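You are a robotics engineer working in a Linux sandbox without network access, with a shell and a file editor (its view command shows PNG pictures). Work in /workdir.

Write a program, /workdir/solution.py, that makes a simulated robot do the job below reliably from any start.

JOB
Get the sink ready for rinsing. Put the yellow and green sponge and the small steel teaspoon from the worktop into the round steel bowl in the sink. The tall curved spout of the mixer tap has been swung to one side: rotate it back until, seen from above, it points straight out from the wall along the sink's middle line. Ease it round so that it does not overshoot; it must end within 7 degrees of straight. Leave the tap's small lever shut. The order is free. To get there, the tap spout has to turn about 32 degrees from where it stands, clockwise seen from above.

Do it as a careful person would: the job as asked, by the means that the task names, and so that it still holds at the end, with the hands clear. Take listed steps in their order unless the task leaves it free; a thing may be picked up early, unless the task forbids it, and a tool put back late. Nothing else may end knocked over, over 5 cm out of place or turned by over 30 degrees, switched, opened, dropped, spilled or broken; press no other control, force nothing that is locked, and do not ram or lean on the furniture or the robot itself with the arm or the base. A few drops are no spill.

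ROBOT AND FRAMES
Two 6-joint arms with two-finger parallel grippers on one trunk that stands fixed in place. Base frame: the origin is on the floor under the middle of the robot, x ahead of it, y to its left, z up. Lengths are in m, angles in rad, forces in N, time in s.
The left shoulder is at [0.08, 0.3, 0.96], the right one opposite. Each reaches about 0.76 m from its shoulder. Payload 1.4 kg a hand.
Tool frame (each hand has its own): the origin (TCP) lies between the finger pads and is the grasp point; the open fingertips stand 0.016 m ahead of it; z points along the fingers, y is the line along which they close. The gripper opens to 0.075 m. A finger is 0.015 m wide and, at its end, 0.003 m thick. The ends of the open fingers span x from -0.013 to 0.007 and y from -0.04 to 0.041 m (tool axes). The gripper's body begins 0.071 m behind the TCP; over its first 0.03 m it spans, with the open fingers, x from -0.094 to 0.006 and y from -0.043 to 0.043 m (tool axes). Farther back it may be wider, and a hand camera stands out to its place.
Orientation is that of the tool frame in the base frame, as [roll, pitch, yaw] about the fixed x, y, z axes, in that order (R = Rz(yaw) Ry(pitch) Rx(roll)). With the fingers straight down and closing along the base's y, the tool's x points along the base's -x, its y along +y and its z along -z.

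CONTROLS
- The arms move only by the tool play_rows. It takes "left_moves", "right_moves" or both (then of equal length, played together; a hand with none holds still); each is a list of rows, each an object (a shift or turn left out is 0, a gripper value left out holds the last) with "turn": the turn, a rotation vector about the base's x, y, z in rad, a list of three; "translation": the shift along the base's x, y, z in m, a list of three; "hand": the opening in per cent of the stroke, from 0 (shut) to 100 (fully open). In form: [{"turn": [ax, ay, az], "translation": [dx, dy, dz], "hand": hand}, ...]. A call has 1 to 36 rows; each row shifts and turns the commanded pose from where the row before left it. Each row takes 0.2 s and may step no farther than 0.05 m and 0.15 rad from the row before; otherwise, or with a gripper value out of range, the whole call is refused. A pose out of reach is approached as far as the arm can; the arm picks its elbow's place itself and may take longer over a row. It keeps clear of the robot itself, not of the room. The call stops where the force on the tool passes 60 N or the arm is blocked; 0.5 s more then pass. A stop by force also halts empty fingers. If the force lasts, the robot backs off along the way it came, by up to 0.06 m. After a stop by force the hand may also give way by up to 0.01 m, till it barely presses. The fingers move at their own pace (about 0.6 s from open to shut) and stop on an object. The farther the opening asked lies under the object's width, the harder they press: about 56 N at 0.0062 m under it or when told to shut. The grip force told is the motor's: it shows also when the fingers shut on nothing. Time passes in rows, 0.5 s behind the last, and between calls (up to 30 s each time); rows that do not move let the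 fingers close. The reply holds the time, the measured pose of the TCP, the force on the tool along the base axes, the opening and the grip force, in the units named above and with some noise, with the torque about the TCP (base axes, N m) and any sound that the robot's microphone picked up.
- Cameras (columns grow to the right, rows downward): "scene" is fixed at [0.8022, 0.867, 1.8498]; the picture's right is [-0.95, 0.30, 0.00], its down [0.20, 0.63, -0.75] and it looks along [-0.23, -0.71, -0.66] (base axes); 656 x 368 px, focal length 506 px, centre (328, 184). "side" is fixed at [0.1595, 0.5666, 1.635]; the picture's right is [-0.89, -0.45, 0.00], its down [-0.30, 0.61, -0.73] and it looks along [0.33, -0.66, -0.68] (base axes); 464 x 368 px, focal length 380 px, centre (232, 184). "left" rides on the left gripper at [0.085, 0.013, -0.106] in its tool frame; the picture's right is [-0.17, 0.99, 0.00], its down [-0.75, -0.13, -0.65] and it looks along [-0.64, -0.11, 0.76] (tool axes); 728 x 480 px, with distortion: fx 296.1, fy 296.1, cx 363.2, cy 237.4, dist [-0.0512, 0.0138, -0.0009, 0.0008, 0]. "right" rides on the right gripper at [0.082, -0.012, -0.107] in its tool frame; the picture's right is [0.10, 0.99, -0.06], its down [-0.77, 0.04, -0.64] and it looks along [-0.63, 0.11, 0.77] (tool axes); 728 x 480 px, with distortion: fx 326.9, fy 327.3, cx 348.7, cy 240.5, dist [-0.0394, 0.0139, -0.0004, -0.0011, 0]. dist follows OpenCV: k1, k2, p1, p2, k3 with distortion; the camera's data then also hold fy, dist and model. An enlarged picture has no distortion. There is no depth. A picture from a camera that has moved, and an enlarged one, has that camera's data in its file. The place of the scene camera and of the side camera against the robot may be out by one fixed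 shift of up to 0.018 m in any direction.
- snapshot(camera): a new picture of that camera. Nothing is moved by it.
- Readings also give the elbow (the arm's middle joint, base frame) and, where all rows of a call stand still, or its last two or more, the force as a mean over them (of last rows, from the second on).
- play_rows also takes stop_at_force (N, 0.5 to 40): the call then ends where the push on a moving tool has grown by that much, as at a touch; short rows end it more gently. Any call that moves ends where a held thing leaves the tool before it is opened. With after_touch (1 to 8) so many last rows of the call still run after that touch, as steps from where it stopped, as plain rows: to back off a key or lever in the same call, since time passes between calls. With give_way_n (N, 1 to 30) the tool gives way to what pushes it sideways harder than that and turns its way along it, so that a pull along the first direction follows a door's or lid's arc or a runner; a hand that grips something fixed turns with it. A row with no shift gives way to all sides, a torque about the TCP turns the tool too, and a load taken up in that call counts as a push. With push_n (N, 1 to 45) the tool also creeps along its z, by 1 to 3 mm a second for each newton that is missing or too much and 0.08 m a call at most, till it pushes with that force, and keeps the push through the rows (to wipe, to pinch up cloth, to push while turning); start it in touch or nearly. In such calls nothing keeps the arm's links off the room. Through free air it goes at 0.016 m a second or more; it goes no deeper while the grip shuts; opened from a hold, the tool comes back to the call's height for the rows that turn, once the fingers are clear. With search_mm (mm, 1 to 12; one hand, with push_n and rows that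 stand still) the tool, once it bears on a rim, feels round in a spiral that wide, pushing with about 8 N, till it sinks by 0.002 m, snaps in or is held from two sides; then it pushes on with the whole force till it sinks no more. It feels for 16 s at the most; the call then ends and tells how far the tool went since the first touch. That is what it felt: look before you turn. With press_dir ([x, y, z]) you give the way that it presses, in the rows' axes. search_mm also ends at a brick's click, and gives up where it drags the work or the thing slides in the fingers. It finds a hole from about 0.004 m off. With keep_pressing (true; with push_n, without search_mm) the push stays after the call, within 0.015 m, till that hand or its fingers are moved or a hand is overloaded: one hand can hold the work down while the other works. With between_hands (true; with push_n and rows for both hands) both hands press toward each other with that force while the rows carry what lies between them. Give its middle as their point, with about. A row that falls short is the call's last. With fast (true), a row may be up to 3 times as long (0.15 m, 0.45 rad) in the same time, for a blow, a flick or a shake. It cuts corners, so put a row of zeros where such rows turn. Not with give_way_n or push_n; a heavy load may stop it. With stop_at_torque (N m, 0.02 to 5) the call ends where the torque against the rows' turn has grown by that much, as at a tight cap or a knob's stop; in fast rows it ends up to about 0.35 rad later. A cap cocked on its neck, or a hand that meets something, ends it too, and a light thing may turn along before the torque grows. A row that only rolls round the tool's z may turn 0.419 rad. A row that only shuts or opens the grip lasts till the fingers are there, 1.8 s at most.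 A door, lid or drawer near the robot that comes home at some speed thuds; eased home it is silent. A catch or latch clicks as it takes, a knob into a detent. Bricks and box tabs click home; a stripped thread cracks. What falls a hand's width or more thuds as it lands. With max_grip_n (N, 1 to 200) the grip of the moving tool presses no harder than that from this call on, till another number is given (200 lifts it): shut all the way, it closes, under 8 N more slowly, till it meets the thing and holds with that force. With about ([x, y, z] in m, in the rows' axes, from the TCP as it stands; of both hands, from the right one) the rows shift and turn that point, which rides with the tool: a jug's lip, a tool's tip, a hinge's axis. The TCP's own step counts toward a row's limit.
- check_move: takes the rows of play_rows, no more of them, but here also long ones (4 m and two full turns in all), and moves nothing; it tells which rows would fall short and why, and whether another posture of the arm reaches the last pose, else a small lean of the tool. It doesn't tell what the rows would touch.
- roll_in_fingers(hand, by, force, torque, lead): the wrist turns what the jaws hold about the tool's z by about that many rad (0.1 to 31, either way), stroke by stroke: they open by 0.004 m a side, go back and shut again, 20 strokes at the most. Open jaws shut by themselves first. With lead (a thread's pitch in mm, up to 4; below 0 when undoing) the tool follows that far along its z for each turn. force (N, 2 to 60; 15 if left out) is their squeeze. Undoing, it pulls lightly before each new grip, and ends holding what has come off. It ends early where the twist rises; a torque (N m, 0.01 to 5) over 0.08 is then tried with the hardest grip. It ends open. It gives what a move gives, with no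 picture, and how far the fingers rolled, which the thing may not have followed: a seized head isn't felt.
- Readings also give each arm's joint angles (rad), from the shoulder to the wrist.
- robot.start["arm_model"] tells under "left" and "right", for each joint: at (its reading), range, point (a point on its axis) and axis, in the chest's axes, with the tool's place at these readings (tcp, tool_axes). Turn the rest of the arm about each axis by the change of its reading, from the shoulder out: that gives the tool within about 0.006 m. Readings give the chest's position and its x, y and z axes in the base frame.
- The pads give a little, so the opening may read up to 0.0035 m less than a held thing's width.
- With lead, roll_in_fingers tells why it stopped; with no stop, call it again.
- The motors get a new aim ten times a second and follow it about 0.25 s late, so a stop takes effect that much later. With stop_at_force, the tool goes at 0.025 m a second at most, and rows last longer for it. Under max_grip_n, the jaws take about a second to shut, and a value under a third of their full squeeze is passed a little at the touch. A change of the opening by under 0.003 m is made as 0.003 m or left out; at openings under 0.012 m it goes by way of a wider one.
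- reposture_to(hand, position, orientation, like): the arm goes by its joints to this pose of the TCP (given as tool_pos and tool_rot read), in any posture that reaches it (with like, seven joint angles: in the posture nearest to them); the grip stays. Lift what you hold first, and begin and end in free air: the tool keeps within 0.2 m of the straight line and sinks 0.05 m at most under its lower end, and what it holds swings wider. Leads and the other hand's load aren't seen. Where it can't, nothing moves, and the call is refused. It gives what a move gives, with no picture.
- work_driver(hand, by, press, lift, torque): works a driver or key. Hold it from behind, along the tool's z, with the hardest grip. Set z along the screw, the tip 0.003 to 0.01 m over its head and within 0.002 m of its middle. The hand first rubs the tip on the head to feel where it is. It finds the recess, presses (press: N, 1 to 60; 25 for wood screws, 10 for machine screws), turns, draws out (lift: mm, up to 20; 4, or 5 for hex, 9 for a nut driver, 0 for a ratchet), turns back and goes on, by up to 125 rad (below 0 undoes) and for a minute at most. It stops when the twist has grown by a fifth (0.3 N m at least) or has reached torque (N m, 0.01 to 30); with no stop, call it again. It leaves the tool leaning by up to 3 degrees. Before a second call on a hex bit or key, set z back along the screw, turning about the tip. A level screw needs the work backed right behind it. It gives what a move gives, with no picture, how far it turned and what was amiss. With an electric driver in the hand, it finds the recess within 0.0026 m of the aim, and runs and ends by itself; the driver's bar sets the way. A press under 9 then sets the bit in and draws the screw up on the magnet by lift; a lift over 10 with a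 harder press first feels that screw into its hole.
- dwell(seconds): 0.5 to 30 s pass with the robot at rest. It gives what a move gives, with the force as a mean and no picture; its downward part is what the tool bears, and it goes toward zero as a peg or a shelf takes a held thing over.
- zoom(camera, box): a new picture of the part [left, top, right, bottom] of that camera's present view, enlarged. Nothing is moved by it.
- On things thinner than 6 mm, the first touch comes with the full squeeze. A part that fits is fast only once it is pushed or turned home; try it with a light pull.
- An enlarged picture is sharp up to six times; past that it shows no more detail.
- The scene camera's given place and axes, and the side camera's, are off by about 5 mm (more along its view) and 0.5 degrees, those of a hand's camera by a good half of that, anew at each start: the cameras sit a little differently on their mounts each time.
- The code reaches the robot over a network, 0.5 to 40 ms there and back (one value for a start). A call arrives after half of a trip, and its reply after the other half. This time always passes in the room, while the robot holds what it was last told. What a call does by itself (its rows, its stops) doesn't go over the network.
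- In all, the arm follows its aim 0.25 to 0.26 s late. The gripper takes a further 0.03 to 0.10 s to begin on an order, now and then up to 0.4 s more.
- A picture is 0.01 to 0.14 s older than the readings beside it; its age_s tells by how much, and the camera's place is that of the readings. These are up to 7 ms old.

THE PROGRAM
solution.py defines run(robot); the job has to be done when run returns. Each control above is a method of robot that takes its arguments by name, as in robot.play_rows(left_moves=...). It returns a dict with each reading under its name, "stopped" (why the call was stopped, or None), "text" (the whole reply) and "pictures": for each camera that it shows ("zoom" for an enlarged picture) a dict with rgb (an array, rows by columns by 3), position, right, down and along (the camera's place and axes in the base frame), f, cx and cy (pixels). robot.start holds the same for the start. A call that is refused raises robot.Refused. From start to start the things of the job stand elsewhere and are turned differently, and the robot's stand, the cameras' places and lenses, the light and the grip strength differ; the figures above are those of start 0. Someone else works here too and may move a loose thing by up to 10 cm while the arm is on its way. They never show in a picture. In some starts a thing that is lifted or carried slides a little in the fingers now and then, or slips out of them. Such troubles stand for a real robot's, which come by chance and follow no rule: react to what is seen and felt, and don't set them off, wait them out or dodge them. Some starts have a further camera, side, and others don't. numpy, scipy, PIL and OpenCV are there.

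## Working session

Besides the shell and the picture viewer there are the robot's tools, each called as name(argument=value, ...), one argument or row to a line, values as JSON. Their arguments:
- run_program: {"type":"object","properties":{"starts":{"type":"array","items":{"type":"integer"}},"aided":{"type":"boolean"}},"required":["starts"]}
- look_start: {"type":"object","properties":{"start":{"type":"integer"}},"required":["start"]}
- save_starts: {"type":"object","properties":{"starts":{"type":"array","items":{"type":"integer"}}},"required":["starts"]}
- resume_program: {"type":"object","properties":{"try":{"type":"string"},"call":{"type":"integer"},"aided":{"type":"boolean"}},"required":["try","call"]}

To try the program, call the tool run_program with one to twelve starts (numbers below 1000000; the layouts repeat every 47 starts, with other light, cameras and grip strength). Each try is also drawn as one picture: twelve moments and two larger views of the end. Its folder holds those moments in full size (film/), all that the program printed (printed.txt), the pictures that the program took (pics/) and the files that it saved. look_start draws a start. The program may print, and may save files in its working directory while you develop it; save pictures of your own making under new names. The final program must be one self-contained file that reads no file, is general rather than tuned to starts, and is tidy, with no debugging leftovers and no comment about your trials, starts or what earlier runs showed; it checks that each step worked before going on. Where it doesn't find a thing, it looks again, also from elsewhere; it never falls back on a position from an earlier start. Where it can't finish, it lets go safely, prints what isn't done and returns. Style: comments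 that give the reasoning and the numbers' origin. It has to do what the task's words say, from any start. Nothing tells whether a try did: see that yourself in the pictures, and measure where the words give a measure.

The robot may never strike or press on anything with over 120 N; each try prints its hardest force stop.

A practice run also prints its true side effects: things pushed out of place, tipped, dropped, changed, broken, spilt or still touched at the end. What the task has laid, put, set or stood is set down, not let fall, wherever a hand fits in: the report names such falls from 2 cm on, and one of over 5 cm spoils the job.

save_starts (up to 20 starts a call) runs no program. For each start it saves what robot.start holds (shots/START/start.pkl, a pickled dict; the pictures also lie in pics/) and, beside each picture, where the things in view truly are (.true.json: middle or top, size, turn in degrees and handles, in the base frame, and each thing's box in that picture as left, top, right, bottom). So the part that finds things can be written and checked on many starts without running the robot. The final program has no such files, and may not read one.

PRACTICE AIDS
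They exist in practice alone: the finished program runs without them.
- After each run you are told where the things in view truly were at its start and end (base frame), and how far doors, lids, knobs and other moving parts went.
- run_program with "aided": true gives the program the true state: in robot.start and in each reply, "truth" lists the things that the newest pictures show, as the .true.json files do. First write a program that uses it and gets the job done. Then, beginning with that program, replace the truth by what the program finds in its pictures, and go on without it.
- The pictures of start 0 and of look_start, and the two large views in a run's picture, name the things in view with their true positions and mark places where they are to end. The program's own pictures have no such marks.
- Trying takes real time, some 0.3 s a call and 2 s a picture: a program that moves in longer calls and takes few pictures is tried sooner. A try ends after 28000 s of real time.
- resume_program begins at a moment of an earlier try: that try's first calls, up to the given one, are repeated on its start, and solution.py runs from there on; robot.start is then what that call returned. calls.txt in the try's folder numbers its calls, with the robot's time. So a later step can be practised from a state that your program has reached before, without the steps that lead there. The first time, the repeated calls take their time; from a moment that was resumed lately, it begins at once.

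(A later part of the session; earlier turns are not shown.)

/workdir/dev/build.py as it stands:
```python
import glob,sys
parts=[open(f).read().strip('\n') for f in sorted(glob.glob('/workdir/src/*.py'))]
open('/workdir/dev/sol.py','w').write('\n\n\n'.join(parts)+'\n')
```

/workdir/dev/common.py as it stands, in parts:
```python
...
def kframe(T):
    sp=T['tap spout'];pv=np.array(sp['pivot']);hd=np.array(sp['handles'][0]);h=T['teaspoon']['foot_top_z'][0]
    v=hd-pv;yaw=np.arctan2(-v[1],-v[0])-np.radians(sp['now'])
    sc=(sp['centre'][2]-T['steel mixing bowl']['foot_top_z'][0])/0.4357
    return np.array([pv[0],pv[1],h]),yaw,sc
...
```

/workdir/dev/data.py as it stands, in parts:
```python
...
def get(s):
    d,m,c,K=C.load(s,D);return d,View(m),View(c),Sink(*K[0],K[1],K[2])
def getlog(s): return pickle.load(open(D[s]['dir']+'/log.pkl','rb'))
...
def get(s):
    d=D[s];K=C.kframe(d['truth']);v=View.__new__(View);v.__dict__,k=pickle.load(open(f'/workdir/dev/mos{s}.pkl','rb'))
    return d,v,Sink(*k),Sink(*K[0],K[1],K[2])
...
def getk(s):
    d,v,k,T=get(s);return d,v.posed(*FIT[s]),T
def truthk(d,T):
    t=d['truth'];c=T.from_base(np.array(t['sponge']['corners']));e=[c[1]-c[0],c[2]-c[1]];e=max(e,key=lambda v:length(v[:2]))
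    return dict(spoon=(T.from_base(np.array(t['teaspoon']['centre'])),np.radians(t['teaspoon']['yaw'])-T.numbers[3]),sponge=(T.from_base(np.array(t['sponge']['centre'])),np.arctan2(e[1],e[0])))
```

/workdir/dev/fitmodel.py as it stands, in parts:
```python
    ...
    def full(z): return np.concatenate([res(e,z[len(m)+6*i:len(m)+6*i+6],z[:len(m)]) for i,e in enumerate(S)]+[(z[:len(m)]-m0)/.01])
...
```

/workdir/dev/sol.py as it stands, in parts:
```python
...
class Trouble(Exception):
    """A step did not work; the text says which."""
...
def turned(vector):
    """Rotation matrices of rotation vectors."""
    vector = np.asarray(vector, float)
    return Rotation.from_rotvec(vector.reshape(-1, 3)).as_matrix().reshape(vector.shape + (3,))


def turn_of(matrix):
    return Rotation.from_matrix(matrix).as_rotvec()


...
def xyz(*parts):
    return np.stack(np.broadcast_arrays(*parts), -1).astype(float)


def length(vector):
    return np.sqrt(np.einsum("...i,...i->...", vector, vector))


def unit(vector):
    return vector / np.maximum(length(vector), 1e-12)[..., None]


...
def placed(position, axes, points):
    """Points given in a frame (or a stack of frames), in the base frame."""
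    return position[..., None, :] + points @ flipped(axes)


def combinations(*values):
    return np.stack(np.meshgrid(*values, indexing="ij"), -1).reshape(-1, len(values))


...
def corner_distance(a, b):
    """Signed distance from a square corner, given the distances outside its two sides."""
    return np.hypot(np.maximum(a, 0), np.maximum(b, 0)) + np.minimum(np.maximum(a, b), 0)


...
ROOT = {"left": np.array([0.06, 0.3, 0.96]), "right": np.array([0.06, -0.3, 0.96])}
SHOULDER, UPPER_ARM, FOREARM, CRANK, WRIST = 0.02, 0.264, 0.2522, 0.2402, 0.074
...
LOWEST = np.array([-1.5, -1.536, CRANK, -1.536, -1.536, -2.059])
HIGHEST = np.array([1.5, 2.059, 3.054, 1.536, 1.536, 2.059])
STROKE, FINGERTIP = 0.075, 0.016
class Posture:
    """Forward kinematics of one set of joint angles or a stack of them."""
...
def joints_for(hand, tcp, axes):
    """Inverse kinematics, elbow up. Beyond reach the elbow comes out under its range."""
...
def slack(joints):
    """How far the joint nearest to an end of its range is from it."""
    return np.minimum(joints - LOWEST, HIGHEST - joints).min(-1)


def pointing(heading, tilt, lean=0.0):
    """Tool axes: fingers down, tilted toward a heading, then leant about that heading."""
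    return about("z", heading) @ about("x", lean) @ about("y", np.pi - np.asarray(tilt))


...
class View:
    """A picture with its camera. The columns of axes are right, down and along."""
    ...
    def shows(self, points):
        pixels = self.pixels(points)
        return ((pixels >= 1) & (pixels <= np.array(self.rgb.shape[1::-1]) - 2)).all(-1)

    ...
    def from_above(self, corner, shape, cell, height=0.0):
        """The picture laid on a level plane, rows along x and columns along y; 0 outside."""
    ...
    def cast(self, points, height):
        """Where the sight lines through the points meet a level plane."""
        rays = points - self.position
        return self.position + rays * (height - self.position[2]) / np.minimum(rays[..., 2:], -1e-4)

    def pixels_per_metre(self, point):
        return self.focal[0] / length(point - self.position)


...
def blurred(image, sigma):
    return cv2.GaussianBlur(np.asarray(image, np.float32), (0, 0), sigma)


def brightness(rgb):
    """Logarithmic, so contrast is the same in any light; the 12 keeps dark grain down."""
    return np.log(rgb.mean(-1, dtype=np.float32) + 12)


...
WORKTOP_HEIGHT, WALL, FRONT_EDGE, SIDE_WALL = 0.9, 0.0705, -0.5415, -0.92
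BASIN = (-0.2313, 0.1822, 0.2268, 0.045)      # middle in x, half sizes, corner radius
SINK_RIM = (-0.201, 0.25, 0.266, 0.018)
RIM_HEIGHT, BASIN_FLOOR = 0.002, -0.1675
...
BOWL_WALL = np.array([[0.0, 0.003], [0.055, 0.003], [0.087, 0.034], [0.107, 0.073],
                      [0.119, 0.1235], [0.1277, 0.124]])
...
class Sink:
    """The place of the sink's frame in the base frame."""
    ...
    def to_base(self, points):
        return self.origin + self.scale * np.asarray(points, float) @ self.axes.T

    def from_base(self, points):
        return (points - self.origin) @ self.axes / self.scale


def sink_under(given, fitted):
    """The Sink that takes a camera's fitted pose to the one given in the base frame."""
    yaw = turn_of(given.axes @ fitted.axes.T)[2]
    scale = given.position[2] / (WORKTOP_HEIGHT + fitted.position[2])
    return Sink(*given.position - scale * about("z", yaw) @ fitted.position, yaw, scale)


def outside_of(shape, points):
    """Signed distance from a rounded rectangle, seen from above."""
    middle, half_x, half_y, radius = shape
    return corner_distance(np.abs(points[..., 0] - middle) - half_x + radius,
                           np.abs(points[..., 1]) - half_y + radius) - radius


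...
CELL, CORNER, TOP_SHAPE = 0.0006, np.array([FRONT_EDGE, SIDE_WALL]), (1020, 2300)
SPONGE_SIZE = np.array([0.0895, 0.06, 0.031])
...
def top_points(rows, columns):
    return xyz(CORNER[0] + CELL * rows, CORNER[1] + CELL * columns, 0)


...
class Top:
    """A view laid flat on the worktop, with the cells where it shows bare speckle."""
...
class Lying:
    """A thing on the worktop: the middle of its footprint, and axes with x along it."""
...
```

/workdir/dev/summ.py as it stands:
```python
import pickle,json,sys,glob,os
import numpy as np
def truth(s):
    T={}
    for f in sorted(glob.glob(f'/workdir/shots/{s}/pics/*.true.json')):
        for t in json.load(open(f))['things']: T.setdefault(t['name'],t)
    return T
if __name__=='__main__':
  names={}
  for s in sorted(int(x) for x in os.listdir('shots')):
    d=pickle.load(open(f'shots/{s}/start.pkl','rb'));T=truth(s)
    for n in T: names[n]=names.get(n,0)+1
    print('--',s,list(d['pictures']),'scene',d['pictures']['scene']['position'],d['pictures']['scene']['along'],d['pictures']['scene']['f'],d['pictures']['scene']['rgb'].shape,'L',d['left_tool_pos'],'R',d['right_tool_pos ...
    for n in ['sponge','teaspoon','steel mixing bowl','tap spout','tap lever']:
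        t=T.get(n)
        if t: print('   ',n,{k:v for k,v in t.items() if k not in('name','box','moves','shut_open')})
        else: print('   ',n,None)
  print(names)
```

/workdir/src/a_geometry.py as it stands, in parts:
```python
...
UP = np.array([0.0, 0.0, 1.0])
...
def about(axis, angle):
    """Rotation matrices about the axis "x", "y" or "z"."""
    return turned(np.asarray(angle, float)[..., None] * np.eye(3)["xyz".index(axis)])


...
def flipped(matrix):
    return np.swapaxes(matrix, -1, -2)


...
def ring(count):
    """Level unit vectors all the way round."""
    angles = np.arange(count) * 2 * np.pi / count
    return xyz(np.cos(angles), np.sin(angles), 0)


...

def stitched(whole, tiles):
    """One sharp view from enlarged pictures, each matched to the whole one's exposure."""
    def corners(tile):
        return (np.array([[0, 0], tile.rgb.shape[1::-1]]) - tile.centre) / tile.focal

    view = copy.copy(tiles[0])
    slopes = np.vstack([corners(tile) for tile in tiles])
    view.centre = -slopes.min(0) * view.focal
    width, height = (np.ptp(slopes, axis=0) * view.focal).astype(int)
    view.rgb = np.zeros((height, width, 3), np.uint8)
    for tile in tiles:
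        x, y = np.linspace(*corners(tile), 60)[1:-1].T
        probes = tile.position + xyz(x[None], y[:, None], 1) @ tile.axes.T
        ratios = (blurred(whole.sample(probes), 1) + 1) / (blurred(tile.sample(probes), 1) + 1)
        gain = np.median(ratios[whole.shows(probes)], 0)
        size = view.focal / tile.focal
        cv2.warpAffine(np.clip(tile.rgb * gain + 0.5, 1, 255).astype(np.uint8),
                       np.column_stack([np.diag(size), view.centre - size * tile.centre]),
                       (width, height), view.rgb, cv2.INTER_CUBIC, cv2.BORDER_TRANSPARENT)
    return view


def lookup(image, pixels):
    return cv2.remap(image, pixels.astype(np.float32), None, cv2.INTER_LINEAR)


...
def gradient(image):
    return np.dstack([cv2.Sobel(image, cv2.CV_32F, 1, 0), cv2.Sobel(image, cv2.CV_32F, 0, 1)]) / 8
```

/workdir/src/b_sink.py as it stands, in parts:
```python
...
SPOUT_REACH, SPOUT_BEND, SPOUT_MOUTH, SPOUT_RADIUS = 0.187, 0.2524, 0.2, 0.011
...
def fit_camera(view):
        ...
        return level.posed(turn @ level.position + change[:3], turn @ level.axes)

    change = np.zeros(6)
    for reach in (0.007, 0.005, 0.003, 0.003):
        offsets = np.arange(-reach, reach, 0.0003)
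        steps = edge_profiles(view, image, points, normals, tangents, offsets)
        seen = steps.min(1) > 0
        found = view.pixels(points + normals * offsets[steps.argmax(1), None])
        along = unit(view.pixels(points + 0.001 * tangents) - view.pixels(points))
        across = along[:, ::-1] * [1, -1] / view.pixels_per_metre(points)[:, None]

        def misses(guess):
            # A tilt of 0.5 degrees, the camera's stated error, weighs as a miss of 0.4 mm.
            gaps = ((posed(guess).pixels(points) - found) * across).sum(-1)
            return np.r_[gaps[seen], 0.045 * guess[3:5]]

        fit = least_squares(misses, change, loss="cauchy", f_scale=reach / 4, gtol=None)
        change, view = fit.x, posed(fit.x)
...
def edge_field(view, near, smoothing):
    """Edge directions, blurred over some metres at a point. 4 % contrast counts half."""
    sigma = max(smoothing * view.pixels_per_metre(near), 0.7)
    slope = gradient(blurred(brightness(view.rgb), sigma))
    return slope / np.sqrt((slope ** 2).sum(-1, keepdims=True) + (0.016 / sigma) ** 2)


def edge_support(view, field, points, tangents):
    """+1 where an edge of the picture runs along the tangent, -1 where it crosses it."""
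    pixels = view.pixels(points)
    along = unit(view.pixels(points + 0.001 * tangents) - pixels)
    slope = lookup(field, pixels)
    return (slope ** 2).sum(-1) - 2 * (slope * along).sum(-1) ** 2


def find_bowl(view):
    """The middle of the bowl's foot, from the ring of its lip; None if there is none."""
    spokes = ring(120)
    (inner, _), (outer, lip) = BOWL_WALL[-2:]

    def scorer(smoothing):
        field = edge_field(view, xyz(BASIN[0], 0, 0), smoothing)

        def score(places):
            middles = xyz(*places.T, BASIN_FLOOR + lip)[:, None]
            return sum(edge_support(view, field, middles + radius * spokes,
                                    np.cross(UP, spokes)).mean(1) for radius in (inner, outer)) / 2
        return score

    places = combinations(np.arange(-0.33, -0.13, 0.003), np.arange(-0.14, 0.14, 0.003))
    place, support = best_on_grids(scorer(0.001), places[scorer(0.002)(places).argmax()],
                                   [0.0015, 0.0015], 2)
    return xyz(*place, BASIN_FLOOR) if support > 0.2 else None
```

```bash
cd /workdir && cat > src/d_calibration.py <<'EOF'
# ------------------------------------------------------- where the hands truly are

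def match_speckle(reference, view, search, least):
    """Points of the worktop and the pixels where a view shows them, found by sliding 3 cm
    patches of it over the reference by up to search cells."""
    half = 24
    rgb = view.from_above(CORNER, TOP_SHAPE, CELL)
    level = brightness(rgb)
    speckle = blurred(level, 1) - blurred(level, 8)
    padded = np.pad(np.clip(reference.speckle, -0.3, 0.3), search)
    cells = combinations(*(np.arange(half, size - half, half) for size in TOP_SHAPE))
    spots = top_points(*cells.T)
    # Specks 2 to 3 mm across need 0.3 pixels a millimetre, foreshortening included.
    detail = view.pixels_per_metre(spots) * unit(view.position - spots)[:, 2]
    points, pixels = [], []
    for index in np.flatnonzero((detail > 300) & view.shows(spots)):
        row, column = cells[index]
        patch = np.s_[row - half:row + half, column - half:column + half]
        if np.median(np.abs(speckle[patch])) < 0.012 or rgb[patch].max(-1).min() == 0:
            continue
        window = padded[row - half:row + half + 2 * search, column - half:column + half + 2 * search]
        likeness = cv2.matchTemplate(window, speckle[patch], cv2.TM_CCOEFF_NORMED)
        _, best, _, (x, y) = cv2.minMaxLoc(likeness)
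        if best > least and 0 < min(x, y) and max(x, y) < 2 * search:
            before, peak, after = xyz(likeness[y - 1:y + 2, x], likeness[y, x - 1:x + 2])
            between = (before - after) / np.minimum(2 * (before - 2 * peak + after), -1e-6)
            points.append(top_points(*cells[index] + [y, x] + between - search))
            pixels.append(view.pixels(spots[index]))
    return np.array(points), np.array(pixels)


def pose_on_speckle(reference, view, doubt):
    """The view posed by the speckle, and the covariance of its shift and turn; or None."""
    given = view

    def posed(change):
        return given.posed(given.position + change[:3], turned(change[3:]) @ given.axes)

    change = np.zeros(6)
    # A wrong pose warps the patches, so the first round has to accept a poorer likeness.
    for search, least, tolerance in ((int(doubt / CELL), 0.42, 0.002), (14, 0.5, 0.0015),
                                     (5, 0.55, 0.001)):
        points, pixels = match_speckle(reference, view, search, least)
        if len(points) < 15:
            return None
        _, agree = cv2.findHomography(pixels, points[:, :2].copy(), cv2.RANSAC, tolerance,
                                      maxIters=20000)
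        if agree is None or agree.sum() < 15:
            return None
        points, pixels = points[agree[:, 0] > 0], pixels[agree[:, 0] > 0]
        # The weak pull toward the given pose (3 cm, 0.1 rad) steadies a narrow set of points.
        fit = least_squares(lambda guess: np.r_[(posed(guess).pixels(points) - pixels).ravel(),
                                                guess[:3] / 0.03, guess[3:] / 0.1], change)
        change, view = fit.x, posed(fit.x)
    return view, np.linalg.inv(fit.jac.T @ fit.jac) * 0.5 ** 2


class Calibration:
    """Where the sink stands, and by how much each arm's readings are off.

    The fingertips lie several degrees from where they are read, and nearly all of that
    is a fixed offset in each joint. Each hand picture that is posed on the speckle is
    one measurement of those offsets, of the camera's mount and of the sink's place.
    """
    # Expected errors: six joints, then the hand camera's shift and turn on its mount.
    ARM_SPREAD = np.r_[np.radians([0.7, 0.7, 0.7, 3, 1.5, 2.5]), [0.002] * 3, [0.005] * 3]
    # What fixed offsets leave unexplained in one picture: play, sag, and the top view's warp.
    PLAY = np.diag([0.001] * 3 + [0.004] * 3) ** 2

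    def __init__(self, given, fitted):
        self.given, self.fitted = given, fitted
        self.sink = self.first_sink = sink_under(given, fitted)
        self.errors = {hand: np.zeros(12) for hand in ROOT}
        self.sightings = []

    def knows(self, hand):
        return sum(sighting[0] == hand for sighting in self.sightings)

    @staticmethod
    def camera(sink, errors, hand, read, mount):
        posture = Posture(hand, read + errors[:6])
        return (sink.from_base(posture.tcp + posture.axes @ (mount[0] + errors[6:9])),
                sink.axes.T @ posture.axes @ turned(errors[9:]) @ mount[1])

    def add(self, hand, read, mount, view, covariance):
        weights = np.linalg.inv(np.linalg.cholesky(covariance + self.PLAY))
        sightings = self.sightings + [(hand, read, mount, view.position, view.axes, weights)]

        def unpacked(guess):
            return Sink(*guess[:5]), dict(zip(ROOT, guess[5:].reshape(2, 12) * self.ARM_SPREAD))

        def misses(guess):
            sink, errors = unpacked(guess)
            # The scene camera is good to 8 mm and 0.4 degrees; the robot stands within 1 cm.
            rows = [guess[5:], (sink.to_base(self.fitted.position) - self.given.position) / 0.008,
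                    [(guess[3] - self.first_sink.numbers[3]) / 0.007,
                     (guess[2] - WORKTOP_HEIGHT * sink.scale) / 0.008]]
            for arm, joints, bracket, position, axes, weight in sightings:
                place, frame = self.camera(sink, errors[arm], arm, joints, bracket)
                rows.append(weight @ np.r_[place - position, turn_of(frame @ axes.T)])
            return np.concatenate(rows)

        start = np.r_[self.sink.numbers, np.ravel(list(self.errors.values()) / self.ARM_SPREAD)]
        fit = least_squares(misses, start, x_scale="jac")
        self.last = fit.fun[-6:]
        # A picture six times its expected error off was matched wrongly, or taken in motion.
        if length(fit.fun[-6:]) < 6:
            self.sightings = sightings
            self.sink, self.errors = unpacked(fit.x)
EOF
cd dev && cat > t_cal.py <<'EOF'
from data import *
HV={}
for s in D:
    d,v,T=getk(s);top=Top(v);log=getlog(s);cal=Calibration(get(s)[1],v);t=time.time();o=[];HV[s]=[]
    for h,r,p in log['hand']:
        tcp=np.array(r[h+'_tool_pos']);R=Rotation.from_euler('xyz',r[h+'_tool_rot']).as_matrix();q=joints_for(h,tcp,R);w=View(p)
        mount=(R.T@(w.position-tcp),R.T@w.axes);w=w.posed(*cal.camera(cal.sink,cal.errors[h],h,q,mount))
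        f=pose_on_speckle(top,w,.05 if cal.knows(h)<2 else .02)
        if f is None: o.append(h[0]+'-');continue
        tip=lambda w:w.position-w.axes@mount[1].T@mount[0]
        cal.add(h,q,mount,*f);o.append('%s%.0f/%.1f'%(h[0],length(tip(w)-tip(f[0]))*1e3,length(cal.last)));HV[s].append(f[0].__dict__)
    print(s,(cal.sink.numbers-T.numbers)*1e3,' '.join(o),'%.0fs'%(time.time()-t))
pickle.dump(HV,open('handviews.pkl','wb'))
EOF
python3 t_cal.py
```

```text
0 [-6.6  3.2 -0.4  0.7 -0.4] r14/0.3 r3/0.5 r1/1.0 r2/0.9 r1/0.8 r0/1.4 r1/0.9 l18/0.4 l3/0.8 l2/1.1 l1/0.9 l1/0.8 l0/0.9 l1/0.9 14s
4 [ 5.5 18.8 -4.3 18.5  2.8] r19/0.2 r4/0.7 r3/1.2 r3/1.6 r2/1.2 r1/1.2 r2/1.2 l19/1.0 l5/1.2 l4/1.5 l1/1.0 l1/0.6 l1/1.2 l1/0.7 14s
7 [-5.4  3.5 -1.3 -1.1  5.6] r16/0.3 r1/0.3 r2/1.8 r4/2.3 r2/1.5 r1/2.2 r2/1.5 l15/0.3 l1/0.6 l1/0.7 9s
8 [ 11.3   2.2   1.4 -12.3   3.9] r12/0.2 r3/1.2 r1/0.8 l7/0.5 l12/4.7 l3/1.6 l5/2.2 l6/4.3 7s
1 [  6.  -12.1  -1.3 -15.   -2.1] r10/0.2 r5/1.0 r2/0.6 r2/1.3 r1/0.9 r1/1.0 r2/2.0 l14/0.6 l4/1.5 l2/1.1 l6/3.9 l3/3.0 l4/3.0 l3/2.0 13s
13 [-1.  10.1 -0.4  1.   5.9] r1/0.2 r1/0.7 r1/1.0 r2/1.2 r0/0.9 r1/1.2 r1/1.1 l- l- l- 8s
15 [-6.5 -6.3  1.9 -7.8  1.6] r15/0.2 r4/0.8 r1/0.7 r2/1.6 r1/1.3 r1/1.6 r1/1.0 l13/0.9 l3/1.1 l5/1.5 l1/0.8 l1/1.3 l1/1.1 l1/1.0 13s
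17 [-9.1 -1.2  3.5  3.  -1.2] r9/0.4 r3/0.7 r2/1.0 r2/1.3 r1/0.5 r1/1.4 r2/1.6 l15/0.2 l1/0.9 l2/1.0 l3/2.1 l1/1.4 l1/1.4 l1/1.3 13s
19 [-5.3  3.3  1.4  4.2 -0.1] r13/0.3 r2/0.6 r2/1.1 r2/1.4 r2/1.6 r1/1.5 r1/1.0 l8/0.6 l2/1.0 l1/0.7 10s
2 [-4.3  9.3 -0.6  7.6  2.1] r20/0.2 r3/0.7 r1/0.6 r2/1.2 r1/0.7 r1/1.2 r1/1.0 l10/0.9 l4/0.7 l1/1.2 l3/2.0 l1/1.0 l1/1.0 l2/1.5 14s
20 [11.  21.6 -3.5 23.   1.5] r- r12/0.3 r7/0.7 r1/0.8 r1/0.7 r1/1.0 r1/1.1 l28/2.1 l4/1.7 l2/1.1 8s
22 [-10.7  13.    0.2  18.5  -2.8] r10/0.2 r3/1.1 r1/0.8 l13/0.5 l3/0.7 l2/1.0 l1/0.7 l1/0.5 7s
23 [-6.2  6.3  2.7  1.9 -1.5] r14/0.2 r1/0.6 r2/0.9 r1/1.1 r1/0.7 r1/0.8 r1/1.0 l21/0.2 l2/0.9 l1/0.6 9s
25 [-18.8 -14.5   6.9 -12.3  -3.4] r27/0.6 r3/1.4 r1/0.8 r3/1.5 r1/1.2 r1/1.3 r1/1.2 l36/2.6 l3/1.8 l1/1.1 9s
27 [-4.   3.7  1.6  4.6 -6. ] r16/0.3 r3/0.7 r1/0.6 r2/1.5 r1/1.2 r1/0.9 r1/1.1 l12/0.3 l4/1.1 l4/1.3 l3/2.1 l1/1.2 l2/1.6 l2/1.2 13s
5 [-1.6  5.2 -2.   4.1 -2.7] r16/0.1 r2/0.7 r2/1.0 r1/1.0 r0/0.7 r1/1.5 r1/1.1 l19/1.1 l3/0.6 l9/2.0 l5/3.0 l2/1.3 l3/1.9 l3/2.3 13s
```

```bash
cd /workdir && cat >> src/b_sink.py <<'EOF'


def spout_line(angles):
    """Middle points and tangents of the spout for swing angles, anticlockwise from straight."""
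    radius, bow = SPOUT_REACH / 2, np.linspace(0, np.pi, 50)
    points = np.vstack([
        xyz(0, 0, np.arange(0.1, SPOUT_BEND, 0.006)),
        xyz(radius * (np.cos(bow) - 1), 0, SPOUT_BEND + radius * np.sin(bow)),
        xyz(-SPOUT_REACH, 0, np.linspace(SPOUT_BEND, SPOUT_MOUTH, 10)[1:])])
    swung = flipped(about("z", angles))
    return points @ swung, unit(np.gradient(points, axis=0)) @ swung


def spout_support(view, angles, doubt):
    """How much of the spout's outline a view shows at each angle, as a share of the whole.

    The outline may shift by doubt (m) in the picture, which takes up the camera's error.
    """
    near = xyz(-SPOUT_REACH / 2, 0, SPOUT_BEND)
    field, zoom = edge_field(view, near, 0.001), view.pixels_per_metre(near)
    line, tangents = spout_line(angles)
    across = SPOUT_RADIUS * unit(np.cross(tangents, line - view.position))
    # Seen end on, the tube covers itself; a piece of the picture may count only once.
    middles = view.pixels(line) / (zoom * SPOUT_RADIUS)
    shares = 0.04 / np.exp(-length(middles[:, None] - middles[:, :, None]) ** 2).sum(-1)
    # Chrome mirrors the room in streaks along the tube, so edges inside the outline speak
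    # for it too, and edges just outside against it.
    parts = [(line + side * lane * across, tangents, weight * shares) for side in (-1, 1)
             for lane, weight in ((0.3, 0.08), (0.7, 0.12), (1, 0.3), (1.4, -0.15))]
    # The mouth's edge is the only mark across the tube.
    facing = unit((view.position - line[:, -1:]) * [1, 1, 0])
    spokes = np.concatenate([facing @ about("z", turn) for turn in np.linspace(-1, 1, 7)], 1)
    parts.append((line[:, -1:] + SPOUT_RADIUS * spokes, np.cross(UP, spokes),
                  np.full(spokes.shape[:2], 0.01)))
    points, tangents, weights = (np.concatenate(part, 1) for part in zip(*parts))
    pixels = view.pixels(points)
    along = unit(view.pixels(points + 0.001 * tangents) - pixels)
    shifts = combinations(*[np.linspace(-doubt, doubt, 2 * round(doubt / 0.0015) + 1)] * 2)
    # An edge that the picture does not show counts a little against an angle.
    return np.max([(weights * (edge_along(field, pixels + zoom * shift, along) - 0.1)).sum(-1)
                   for shift in shifts], 0)


def find_spout(views):
    """The spout's angle from pairs of a view and its doubt; None if it is not seen."""
    angles = np.radians(np.arange(-62, 62, 0.5))
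    supports = np.array([spout_support(view, angles, doubt) for view, doubt in views])
    best = supports.sum(0).argmax()
    return angles[best] if supports[:, best].max() > 0.12 else None
EOF
python3 - <<'EOF'
p='/workdir/src/b_sink.py';s=open(p).read()
a=s.index('def edge_support(');b=s.index('def find_bowl(')
s=s[:a]+'''def edge_along(field, pixels, along):
    """+1 where an edge of the picture runs along the given way, -1 where it crosses it."""
    slope = lookup(field, pixels)
    return (slope ** 2).sum(-1) - 2 * (slope * along).sum(-1) ** 2


'''+s[b:]
s=s.replace('''            return sum(edge_support(view, field, middles + radius * spokes,
                                    np.cross(UP, spokes)).mean(1) for radius in (inner, outer)) / 2''','''            return sum(edge_along(field, *traced(view, middles + radius * spokes, around)).mean(1)
                       for radius in (inner, outer)) / 2''')
s=s.replace('''    spokes = ring(120)
''','''    spokes = ring(120)
    around = np.cross(UP, spokes)
''')
s=s.replace('''    pixels = view.pixels(points)
    along = unit(view.pixels(points + 0.001 * tangents) - pixels)
    shifts''','''    pixels, along = traced(view, points, tangents)
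    shifts''')
s=s.replace('''        along = unit(view.pixels(points + 0.001 * tangents) - view.pixels(points))
''','''        _, along = traced(view, points, tangents)
''')
open(p,'w').write(s)
p='/workdir/src/a_geometry.py';s=open(p).read()
s=s.replace('''def stitched(''','''def traced(view, points, tangents):
    """Where pieces of a line appear in a view, and which way they run there."""
    pixels = view.pixels(points)
    return pixels, unit(view.pixels(points + 0.001 * tangents) - pixels)


def stitched(''')
open(p,'w').write(s)
EOF
cd dev && cat >> data.py <<'EOF'
def half(v,k):
    w=copy.copy(v);w.rgb=cv2.resize(v.rgb,None,fx=k,fy=k,interpolation=cv2.INTER_AREA);w.focal=v.focal*k;w.centre=(v.centre+.5)*k-.5;return w
def mk(d):
    v=View.__new__(View);v.__dict__=dict(d);return v
EOF
cat > t_tap.py <<'EOF'
from data import *
A=np.radians(np.arange(-62,62,.5))
for s in D:
    d,v,T=getk(s);v=half(v,.5);t=time.time();o=[]
    for doubt in (0,.0015,.003):
        S=spout_support(v,A,doubt);i=S.argmax();o.append('%.1f %.2f next %.2f |'%(np.degrees(A[i]),S[i],S[np.abs(A-A[i])>.08].max()))
    print(s,*o,'%.1fs'%(time.time()-t))
EOF
python3 t_tap.py
```

```text
0 32.0 0.52 next 0.27 | 32.0 0.52 next 0.34 | 32.0 0.52 next 0.38 | 0.6s
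4 32.0 0.42 next 0.34 | 32.0 0.47 next 0.35 | 32.0 0.48 next 0.35 | 0.6s
7 33.0 0.42 next 0.17 | 32.0 0.46 next 0.29 | 32.0 0.46 next 0.29 | 0.6s
8 33.5 0.63 next 0.39 | 32.5 0.64 next 0.44 | 32.5 0.64 next 0.44 | 0.6s
1 32.0 0.48 next 0.22 | 32.0 0.48 next 0.27 | 32.0 0.48 next 0.33 | 0.6s
13 32.5 0.54 next 0.34 | 32.0 0.56 next 0.38 | 32.0 0.56 next 0.43 | 0.6s
15 33.5 0.55 next 0.43 | 34.0 0.58 next 0.47 | 34.0 0.58 next 0.47 | 0.6s
17 32.0 0.47 next 0.32 | 32.5 0.50 next 0.34 | 32.0 0.51 next 0.34 | 0.6s
19 32.0 0.51 next 0.31 | 32.0 0.55 next 0.31 | 32.0 0.55 next 0.31 | 0.6s
2 33.5 0.57 next 0.45 | 33.5 0.57 next 0.45 | 33.5 0.57 next 0.45 | 0.6s
20 33.0 0.65 next 0.50 | 33.0 0.65 next 0.53 | 33.0 0.65 next 0.53 | 0.6s
22 32.5 0.63 next 0.35 | 32.5 0.63 next 0.37 | 32.5 0.63 next 0.37 | 0.6s
23 32.0 0.52 next 0.42 | 32.0 0.52 next 0.43 | 32.0 0.52 next 0.48 | 0.6s
25 31.0 0.53 next 0.37 | 32.5 0.55 next 0.37 | 33.0 0.57 next 0.37 | 0.6s
27 32.5 0.48 next 0.29 | 32.5 0.48 next 0.32 | 32.5 0.48 next 0.33 | 0.6s
5 32.0 0.50 next 0.36 | 32.0 0.50 next 0.39 | 32.0 0.50 next 0.39 | 0.6s
```

```bash
cd /workdir && cat > src/e_room.py <<'EOF'
# ----------------------------------------------------- the robot and the room as solids

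# Balls (x, y, z, radius) in the tool frame, from the gripper's stated sizes and its
# pictures. A finger is a wedge that widens toward -x; its y counts from its pad.
FINGER_BALLS = np.array([
    [-0.002, 0.001, 0.0135, 0.0025], [0.004, 0.001, 0.0135, 0.0025],
    [0.002, 0.004, 0.0, 0.004], [-0.014, 0.004, 0.0, 0.004],
    [-0.001, 0.007, -0.02, 0.007], [-0.03, 0.007, -0.02, 0.007],
    [-0.004, 0.01, -0.04, 0.01], [-0.046, 0.01, -0.04, 0.01],
    [-0.006, 0.012, -0.059, 0.012], [-0.043, 0.012, -0.059, 0.012], [-0.08, 0.012, -0.064, 0.012]])
BODY_BALLS = np.vstack([
    combinations([-0.083, -0.056, -0.03, -0.003], [-0.034, 0.034], [-0.075], [0.013]),  # plate
    combinations([-0.083, -0.003], [-0.011, 0.011], [-0.075], [0.013]),
    [[-0.082, 0, -0.095, 0.017]],
    combinations([-0.044], [0], [-0.1, -0.125, -0.15, -0.175], [0.031]),                # motor
    combinations([0.0, 0.02, 0.04, 0.06], [0], [-0.12], [0.012]),                       # stalk
    [[0.09, 0, -0.119, 0.026]]])                                                        # camera
# The first balls of an arm are those of its pads, the last those of its upper arm.
PADS, UPPER_BALLS = 8, 8
# The arms stand on a beam, given as its front, half width and top in the base frame.
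BEAM = (0.115, 0.4, 0.895)


def arm_balls(posture, opening):
    """Centres in the base frame and radii of the balls that stand for an arm."""
    finger = FINGER_BALLS + [0, opening / 2, 0, 0]
    gripper = np.vstack([np.stack([finger, finger * [1, -1, 1, 1]], 1).reshape(-1, 4), BODY_BALLS])
    links = [(posture.swing - back * posture.swing_axis, 0.037) for back in (0.03, 0.06)]
    links += [(posture.wrist - back * posture.forearm, 0.04) for back in (0, 0.05, 0.1, 0.15)]
    links += [(posture.wrist - back * posture.forearm, 0.045) for back in (0.2, 0.245)]
    links += [(posture.elbow + share * (posture.shoulder - posture.elbow), 0.048)
              for share in (0, 0.25, 0.5, 0.75, 1)] + [(posture.shoulder - 0.04 * UP, 0.048)]
    centres = np.concatenate([placed(posture.tcp, posture.axes, gripper[:, :3]),
                              np.stack([centre for centre, _ in links], -2)], -2)
    return centres, np.r_[gripper[:, 3], [radius for _, radius in links]]


def thing_balls(thing):
    """Balls (x, y, z, radius) that stand for a thing, in its own frame."""
    if thing.name == "teaspoon":
        # Its bowl may roll to any side in the grip.
        return np.array([[-0.065, 0, 0.003, 0.003], [-0.03, 0, 0.006, 0.004],
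                         [0.005, 0, 0.012, 0.003], [0.046, 0, 0.01, 0.01], [0.064, 0, 0.011, 0.005]])
    x, y, z = thing.size / 2 - 0.005
    return combinations([-x, 0, x], [-y, y], [0.005, 0.005 + 2 * z], [0.005])


def segment_distance(points, start, end):
    start, span = np.asarray(start), np.subtract(end, start)
    share = np.clip((points - start) @ span / (span @ span), 0, 1)
    return length(points - start - share[..., None] * span)


class Room:
    """What the arms have to keep off, in the sink's frame."""
    STEP = 0.008
    # Whatever is over 9 cm high counts as high as the spray bottle, the highest thing there.
    LOW, TALL = 0.09, 0.28

    def __init__(self):
        self.cells = xyz(np.arange(FRONT_EDGE - 0.1, WALL, self.STEP)[:, None],
                         np.arange(SIDE_WALL, -0.15, self.STEP)[None], 0)
        on_worktop = ((self.cells[..., 0] > FRONT_EDGE + 0.012)
                      & (self.cells[..., 1] < -SINK_RIM[2] - 0.008))
        self.heights = self.TALL * on_worktop
        self.field = self.bowl = self.spout = None
        self.lying = {}

    def carve(self, top, sponge=None):
        """Nothing stands where a sight line runs to bare worktop, or to the sponge."""
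        for z in np.arange(0, self.LOW, self.STEP):
            points = self.cells + z * UP
            free = top.shows_bare(points)
            if sponge:
                for level in np.linspace(0, sponge.size[2], 4):
                    spots = (top.view.cast(points, level) - sponge.position) @ sponge.axes
                    free |= (np.abs(spots[..., :2]) < sponge.size[:2] / 2 + 0.012).all(-1)
            self.heights[free] = np.minimum(self.heights[free], z)
        # Slivers under 2 cm wide or high are glare, cord or spoon, and in nobody's way.
        heights = ndimage.grey_opening(self.heights, 3)
        levels = np.arange(0, self.TALL + 0.1, self.STEP)
        solid = (levels < heights[..., None]) & (heights[..., None] > 0.02)
        solid[-1, 0] = True
        # Triggers and nozzles overhang a bottle's foot by up to 3 cm.
        overhang = np.interp(levels, [0.11, 0.15], [0, 0.03])
        self.field = (ndimage.distance_transform_edt(~solid, self.STEP) - self.STEP / 2 - overhang
                      - ndimage.distance_transform_edt(solid, self.STEP))

    def from_worktop(self, points):
        x, z = points[..., 0], points[..., 2]
        beside = np.maximum(-outside_of(BASIN, points), FRONT_EDGE - x)
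        return np.minimum(corner_distance(beside, z - RIM_HEIGHT), z - BASIN_FLOOR)

    def from_bowl(self, points):
        section = xyz(length((points - self.bowl)[..., :2]), points[..., 2] - BASIN_FLOOR)
        return np.min([segment_distance(section, *piece)
                       for piece in zip(BOWL_WALL[:-1], BOWL_WALL[1:])], 0)

    def from_spout(self, points, angle):
        """The spout alone; angle may be an array that matches the points."""
        x, y, z = np.moveaxis(points, -1, 0)
        out, side = -x * np.cos(angle) - y * np.sin(angle), y * np.cos(angle) - x * np.sin(angle)
        bow = np.hypot(out - SPOUT_REACH / 2, np.maximum(z - SPOUT_BEND, 0)) - SPOUT_REACH / 2
        under = np.maximum(SPOUT_MOUTH - z, 0) * (out > SPOUT_REACH / 2)
        return np.sqrt(bow ** 2 + side ** 2 + under ** 2) - SPOUT_RADIUS

    def from_others(self, points):
        """Walls, the tap's body and lever, and all that stands on the worktop."""
        x, y, z = np.moveaxis(points, -1, 0)
        cells = np.moveaxis((points - self.cells[0, 0]) / self.STEP, -1, 0)
        # Nothing is needed left of the sink, so all of it counts as high as the dish rack.
        rack = corner_distance(np.maximum(0.3 - y, FRONT_EDGE + 0.06 - x), z - 0.13)
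        return np.min([WALL - x, y - SIDE_WALL, rack,
                       segment_distance(points, (0, -0.03, 0), (0, -0.04, 0.12)) - 0.055,
                       ndimage.map_coordinates(self.field, cells, order=1, mode="nearest")], 0)

    def from_lying(self, points, wanted):
        """The sponge and the spoon on the worktop, but for the wanted one."""
        gaps = np.ones(points.shape[:-1])
        for thing in self.lying.values():
            if thing.name != wanted:
                outside = np.abs((points - thing.position) @ thing.axes) - thing.size * [0.5, 0.5, 1]
                gaps = np.minimum(gaps, corner_distance(
                    corner_distance(outside[..., 0], outside[..., 1]), outside[..., 2]))
        return gaps
EOF
cat > src/f_planner.py <<'EOF'
# --------------------------------------------------------------------- planning

PARKED = np.array([0, -0.8, 2.2, 1.1, 0, 0])
OTHER = {"left": "right", "right": "left"}
# Each wish below costs 1 when it is only just tolerable, and much more beyond that.
WORKABLE = 12.0


def wish(value, good, tolerable):
    shortfall = np.maximum((good - value) / (good - tolerable), 0)
    return np.minimum(shortfall, 1) ** 2 + 30 * np.maximum(shortfall - 1, 0)


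class Plan(dict):
    """Arrays that describe many candidate plans, or the values of the chosen one."""
    __getattr__ = dict.__getitem__


class Planner:
    """Searches postures. Joint angles here are the true ones, not those that are read."""

    def __init__(self, room, calibration):
        self.room, self.calibration = room, calibration
        self.random = np.random.default_rng(0)

    @property
    def sink(self):
        return self.calibration.sink

    def search(self, candidates, ranges, rounds=14):
        """The cheapest plan: scatter over the ranges, then ever closer round the best."""
        low, high = np.array(ranges, float).T
        tried = self.random.uniform(low, high, (1500, len(low)))
        for spread in np.geomspace(0.2, 0.008, rounds):
            best = tried[np.argsort(candidates(*tried.T).cost)[:25]]
            steps = self.random.normal(0, spread, (400, len(low))) * (high - low)
            steps *= self.random.random(steps.shape) < 0.5
            tried = np.vstack([best, np.clip(np.repeat(best, 16, 0) + steps, low, high)])
        plans = candidates(*tried.T)
        return Plan({key: values[plans.cost.argmin()] for key, values in plans.items()})

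    def strain(self, hand, joints):
        """The cost of coming near the joints' ends. A nearly straight elbow is hard to steer."""
        read = joints - self.calibration.errors[hand][:6]
        return (wish(np.minimum(read - LOWEST, HIGHEST - read), 0.12, 0.04)[..., [0, 1, 3, 4, 5]].sum(-1)
                + wish(np.minimum(read, joints)[..., 2] - CRANK, 0.55, 0.2) + wish(read[..., 2], 2.8, 3))

    def from_robot(self, hand, centres, radii):
        """How near balls come to the beam and to the other arm, which is parked."""
        beam = corner_distance(np.maximum(centres[..., 0] - BEAM[0], np.abs(centres[..., 1]) - BEAM[1]),
                               centres[..., 2] - BEAM[2])
        parked = corner_distance(centres[..., 0] - 0.27,
                                 np.abs(centres[..., 1] - ROOT[OTHER[hand]][1]) - 0.07)
        return np.minimum(beam, parked) - radii

    def gaps(self, hand, joints, opening, wanted=None, spout=None):
        """For each ball of the arm, its gap to what it may work close to, and to all else."""
        posture = Posture(hand, joints)
        centres, radii = arm_balls(posture, opening)
        points = self.sink.from_base(centres)
        near = np.min([self.room.from_worktop(points), self.room.from_bowl(points),
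                       self.room.from_spout(points, self.room.spout if spout is None else spout)], 0)
        far = np.minimum(self.room.from_others(points), self.room.from_lying(points, wanted))
        own = np.minimum(self.from_robot(hand, centres, radii),
                         segment_distance(centres, posture.shoulder - 0.05 * UP, posture.elbow)
                         - 0.05 - radii)
        own[..., -UPPER_BALLS - 1:] = 1
        return near * self.sink.scale - radii, np.minimum(far * self.sink.scale - radii, own)

    def clearance(self, hand, joints, opening, load=None):
        """The least gap of the arm and of its load (balls in the tool frame) to anything."""
        least = np.minimum(*self.gaps(hand, joints, opening)).min(-1)
        if load is not None:
            least = np.minimum(least, self.load_gap(hand, joints, load))
        return least

    def load_gap(self, hand, joints, load):
        posture = Posture(hand, joints)
        points = self.sink.from_base(placed(posture.tcp, posture.axes, load[..., :3]))
        room = self.room
        return (np.min([room.from_worktop(points), room.from_bowl(points), room.from_others(points),
                        room.from_spout(points, room.spout), room.from_lying(points, None)], 0)
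                - load[..., 3]).min(-1)

    def path(self, hand, start, goal, opening, load, margin):
        """Joint waypoints that keep the margin, or near the ends what those leave of it."""
        ends = np.array([start, goal])
        end_gaps, end_tcps = self.clearance(hand, ends, opening, load), Posture(hand, ends).tcp
        shares = np.linspace(0, 1, 10)[1:, None]

        def candidates(*detour):
            corners = np.linspace(start, goal, 4) + np.pad(xyz(*detour).reshape(-1, 2, 6),
                                                           ((0, 0), (1, 1), (0, 0)))
            legs = np.diff(corners, axis=1)
            joints = (corners[:, :-1, None] + shares * legs[:, :, None]).reshape(len(legs), -1, 6)
            tcps = Posture(hand, joints).tcp
            needed = np.minimum(margin, (end_gaps - 0.003 + 0.2 * length(tcps[..., None, :] - end_tcps)).min(-1))
            lack = np.maximum(needed - self.clearance(hand, joints, opening, load), 0)
            # A load stays low, so that it would not fall far.
            height = 0 if load is None else 6 * tcps[..., 2].mean(-1)
            return Plan(corners=corners, lack=lack.max(-1), cost=(
                length(legs).sum(-1) + 100 * lack.max(-1) + 300 * lack.mean(-1) + height
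                + 50 * np.maximum(0.12 - slack(corners[:, 1:3]), 0).sum(-1)))

        if candidates(*np.zeros((12, 1))).lack[0] == 0:
            return ends
        for width in (0.5, 1.2):
            plan = self.search(candidates, [(-width, width)] * 12, rounds=5)
            if plan.lack < margin / 2:
                return plan.corners
        raise Trouble(f"there is no free way for the {hand} arm")

    def way_in(self, hand, tcp, axes, back, opening, wanted, pad_gap):
        """Joints along a straight way in to a pose, and what it costs to go there."""
        shares = np.array([1, 0.6, 0.3, 0])[:, None]
        joints = joints_for(hand, tcp[:, None] + shares * back[:, None], axes[:, None])
        near, far = self.gaps(hand, joints, opening, wanted)
        pads = near[..., :PADS].min(-1)
        # The calibration is good to about 3 mm at the fingers and 5 mm farther up the arm.
        cost = (self.strain(hand, joints).max(-1) + wish(far.min((1, 2)), 0.03, 0.006)
                + wish(near[..., PADS:].min((1, 2)), 0.014, 0.005)
                + wish(pads[:, 0], 0.03, 0.015) + wish(pads.min(-1), pad_gap + 0.004, pad_gap))
        return joints, cost

    def grips(self, hand, thing, along, pitch, lean, side, steep):
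        """Grips across a thing: pitched about the closing line, leant about the thing's length."""
        facing = self.sink.axes @ thing.axes @ about("z", np.pi * (side > 0))
        axes = facing @ pointing(0.0, pitch, lean)
        if thing.name == "sponge":
            opening, floor = STROKE, 0.004
            height = np.full_like(along, thing.size[2] - 0.014)
            cost = wish(np.abs(lean), 0.03, 0.22) + wish(np.abs(along), 0.004, 0.03)
        else:
            # The soft arm may press its fingertips 3 mm into the worktop: so they are
            # sure to be under the handle, which is only 2 mm thick.
            opening, floor = 0.026, -0.003
            height = np.zeros_like(along)
            cost = wish(np.abs(lean), 0.05, 0.5) + wish(np.abs(along + 0.004), 0.006, 0.045)
        tcp = self.sink.to_base(thing.position + xyz(along, 0, height) @ thing.axes.T)
        tips = FINGER_BALLS[:PADS // 2]
        down = (-axes[:, 2, ::2] @ tips[:, :3:2].T + tips[:, 3]
                + np.abs(axes[:, 2, 1:2]) * (tips[:, 1] + opening / 2)).max(-1)
        lacking = np.maximum(self.sink.origin[2] + floor + down - tcp[:, 2], 0)
        tcp = tcp + axes[..., 2] * (lacking / axes[:, 2, 2])[:, None]
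        # The way in lies between the fingers, from along them to as steep as can be.
        back = -0.075 * (facing @ pointing(0.0, pitch * (1 - steep), lean))[..., 2]
        joints, way = self.way_in(hand, tcp, axes, back, opening, thing.name, -0.012)
        balls = thing_balls(thing)
        centres = self.sink.to_base(placed(thing.position, thing.axes, balls[:, :3]))
        load = np.concatenate([(centres - tcp[:, None]) @ axes,
                               np.broadcast_to(balls[:, 3:], (len(tcp), len(balls), 1))], -1)
        return Plan(cost=cost + way, joints=joints, load=load, opening=np.full(len(tcp), opening))

    @staticmethod
    def grip_ranges(thing):
        along = (-0.03, 0.03) if thing.name == "sponge" else (-0.048, 0.012)
        return [along, (-1.0, 1.0), (-0.55, 0.55), (-1, 1), (0, 1)]

    RELEASE_RANGES = [(-0.05, 0.05), (-0.05, 0.05), (-0.3, 1.0), (-0.9, 0.9), (-2.05, 2.05), (0, 1)]

    def releases(self, hand, load, opening, filled, x, y, tilt, lean, roll, steep):
        """Poses in which the load just rests in the bowl, which is filled to some height."""
        toward = self.sink.to_base(self.room.bowl) - ROOT[hand]
        axes = pointing(np.arctan2(toward[1], toward[0]), tilt, lean) @ about("z", roll)
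        offsets, radii = load[..., :3] @ flipped(axes), load[..., 3]
        middle = offsets.mean(-2)
        offsets = (offsets - middle[:, None]) @ self.sink.axes / self.sink.scale
        out = length((offsets + xyz(x, y, 0)[:, None])[..., :2]) + 0.4 * radii
        ground = np.maximum(np.interp(out, *BOWL_WALL.T), filled)
        height = (ground + radii - offsets[..., 2]).max(-1)
        tcp = self.sink.to_base(self.room.bowl + xyz(x, y, height)) - middle
        back = 0.13 * unit(steep[:, None] * UP - (1 - steep[:, None]) * axes[..., 2])
        joints, cost = self.way_in(hand, tcp, axes, back, opening, None, 0.0)
        # Let go, its middle settles to about 1.6 cm over the ground. Under 2 cm is set down.
        settling = height - filled - 0.016
        cost += (2 * (np.maximum(settling, 0) / 0.018) ** 2
                 + wish(self.load_gap(hand, joints[:, :2], load[..., None, :, :]).min(-1), 0.015, 0.004))
        return Plan(cost=cost, joints=joints, settling=settling)

    def release(self, hand, load, opening, filled):
        return self.search(lambda *numbers: self.releases(hand, load, opening, filled, *numbers),
                           self.RELEASE_RANGES)

    def grip_for_bowl(self, hand, thing, filled):
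        """The best grip with which this hand can also lay the thing into the bowl."""
        def candidates(*numbers):
            grips = self.grips(hand, thing, *numbers[:5])
            releases = self.releases(hand, grips.load, grips.opening[0], filled, *numbers[5:])
            return Plan(grips, cost=grips.cost + releases.cost, dbg=xyz(grips.cost, releases.cost, releases.settling, *numbers))

        return self.search(candidates, self.grip_ranges(thing) + self.RELEASE_RANGES, rounds=24)
EOF
cd dev && cat > fake.py <<'EOF'
from data import *
from summ import truth
class Cal:
    def __init__(s,k): s.sink=k;s.errors={h:np.zeros(12) for h in ROOT}
def setup(s):
    t=truth(s);K=C.kframe(t);T=Sink(*K[0],K[1],K[2]);tr=truthk(dict(truth=t),T)
    room=Room();c=room.cells
    room.heights=np.where((length(c-[-.147,-.655,0])<.09)|(length(c-[-.03,-.33,0])<.035)|(length((c-[-.15,-.4,0])*[1.8,1,1])<.05),room.TALL,0.)
    class Top0:
        def shows_bare(s,p): return np.zeros(p.shape[:-1],bool)
    room.carve(Top0());b=T.from_base(np.array(t['steel mixing bowl']['centre']));room.bowl=xyz(*b[:2],BASIN_FLOOR);room.spout=np.radians(32)
    things=[Lying('sponge',tr['sponge'][0][:2],tr['sponge'][1],SPONGE_SIZE),Lying('teaspoon',tr['spoon'][0][:2],tr['spoon'][1],[.137,.028,.014])]
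    return Planner(room,Cal(T)),things
EOF
cat > t_plan.py <<'EOF'
from fake import *
np.set_printoptions(precision=2)
for s in range(int(sys.argv[1]),30,2):
    P,things=setup(s);o=[]
    for th,f in zip(things,(.003,.034)):
        t=time.time();pl={h:P.grip_for_bowl(h,th,f) for h in ROOT};h=min(pl,key=lambda h:pl[h].cost);d=pl[h].dbg
        o.append('%s %s %.1f+%.1f fall %.0f al %.0f p %.0f l %.0f'%(th.name[:4],h[0],d[0],d[1],d[2]*1e3,d[3]*1e3,*np.degrees(d[4:6])))
    print(s,'bowl %.2f |'%length((P.sink.to_base(P.room.bowl)-ROOT['left'])[:2]),' | '.join(o),'%.1fs'%(time.time()-t),flush=True)
EOF
export OMP_NUM_THREADS=1 OPENBLAS_NUM_THREADS=1; python3 t_plan.py 0 > a0.txt & (sleep 2; python3 t_plan.py 1 > a1.txt); wait; cat a0.txt a1.txt | sort -n
```

```text
Traceback (most recent call last):
  File "/workdir/dev/t_plan.py", line 6, in <module>
    t=time.time();pl={h:P.grip_for_bowl(h,th,f) for h in ROOT};h=min(pl,key=lambda h:pl[h].cost);d=pl[h].dbg
                        ~~~~~~~~~~~~~~~^^^^^^^^
  File "/workdir/dev/sol.py", line 1110, in grip_for_bowl
    return self.search(candidates, self.grip_ranges(thing) + self.RELEASE_RANGES, rounds=24)
           ~~~~~~~~~~~^^^^^^^^^^^^^^^^^^^^^^^^^^^^^^^^^^^^^^^^^^^^^^^^^^^^^^^^^^^^^^^^^^^^^^
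  File "/workdir/dev/sol.py", line 954, in search
    best = tried[np.argsort(candidates(*tried.T).cost)[:25]]
                            ~~~~~~~~~~^^^^^^^^^^
  File "/workdir/dev/sol.py", line 1106, in candidates
    grips = self.grips(hand, thing, *numbers[:5])
  File "/workdir/dev/sol.py", line 1066, in grips
    joints, way = self.way_in(hand, tcp, axes, back, opening, thing.name, -0.012)
                  ~~~~~~~~~~~^^^^^^^^^^^^^^^^^^^^^^^^^^^^^^^^^^^^^^^^^^^^^^^^^^^^
  File "/workdir/dev/sol.py", line 1036, in way_in
    near, far = self.gaps(hand, joints, opening, wanted)
                ~~~~~~~~~^^^^^^^^^^^^^^^^^^^^^^^^^^^^^^^
  File "/workdir/dev/sol.py", line 984, in gaps
    segment_distance(centres, posture.shoulder - 0.05 * UP, posture.elbow)
    ~~~~~~~~~~~~~~~~^^^^^^^^^^^^^^^^^^^^^^^^^^^^^^^^^^^^^^^^^^^^^^^^^^^^^^
  File "/workdir/dev/sol.py", line 842, in segment_distance
    share = np.clip((points - start) @ span / (span @ span), 0, 1)
                     ~~~~~~~^~~~~~~
ValueError: operands could not be broadcast together with shapes (1500,4,58,3) (1500,4,3) 
Traceback (most recent call last):
  File "/workdir/dev/t_plan.py", line 6, in <module>
    t=time.time();pl={h:P.grip_for_bowl(h,th,f) for h in ROOT};h=min(pl,key=lambda h:pl[h].cost);d=pl[h].dbg
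                        ~~~~~~~~~~~~~~~^^^^^^^^
  File "/workdir/dev/sol.py", line 1110, in grip_for_bowl
    return self.search(candidates, self.grip_ranges(thing) + self.RELEASE_RANGES, rounds=24)
           ~~~~~~~~~~~^^^^^^^^^^^^^^^^^^^^^^^^^^^^^^^^^^^^^^^^^^^^^^^^^^^^^^^^^^^^^^^^^^^^^^
  File "/workdir/dev/sol.py", line 954, in search
    best = tried[np.argsort(candidates(*tried.T).cost)[:25]]
                            ~~~~~~~~~~^^^^^^^^^^
  File "/workdir/dev/sol.py", line 1106, in candidates
    grips = self.grips(hand, thing, *numbers[:5])
  File "/workdir/dev/sol.py", line 1066, in grips
    joints, way = self.way_in(hand, tcp, axes, back, opening, thing.name, -0.012)
                  ~~~~~~~~~~~^^^^^^^^^^^^^^^^^^^^^^^^^^^^^^^^^^^^^^^^^^^^^^^^^^^^
  File "/workdir/dev/sol.py", line 1036, in way_in
    near, far = self.gaps(hand, joints, opening, wanted)
                ~~~~~~~~~^^^^^^^^^^^^^^^^^^^^^^^^^^^^^^^
  File "/workdir/dev/sol.py", line 984, in gaps
    segment_distance(centres, posture.shoulder - 0.05 * UP, posture.elbow)
    ~~~~~~~~~~~~~~~~^^^^^^^^^^^^^^^^^^^^^^^^^^^^^^^^^^^^^^^^^^^^^^^^^^^^^^
  File "/workdir/dev/sol.py", line 842, in segment_distance
    share = np.clip((points - start) @ span / (span @ span), 0, 1)
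                     ~~~~~~~^~~~~~~
ValueError: operands could not be broadcast together with shapes (1500,4,58,3) (1500,4,3) 
```

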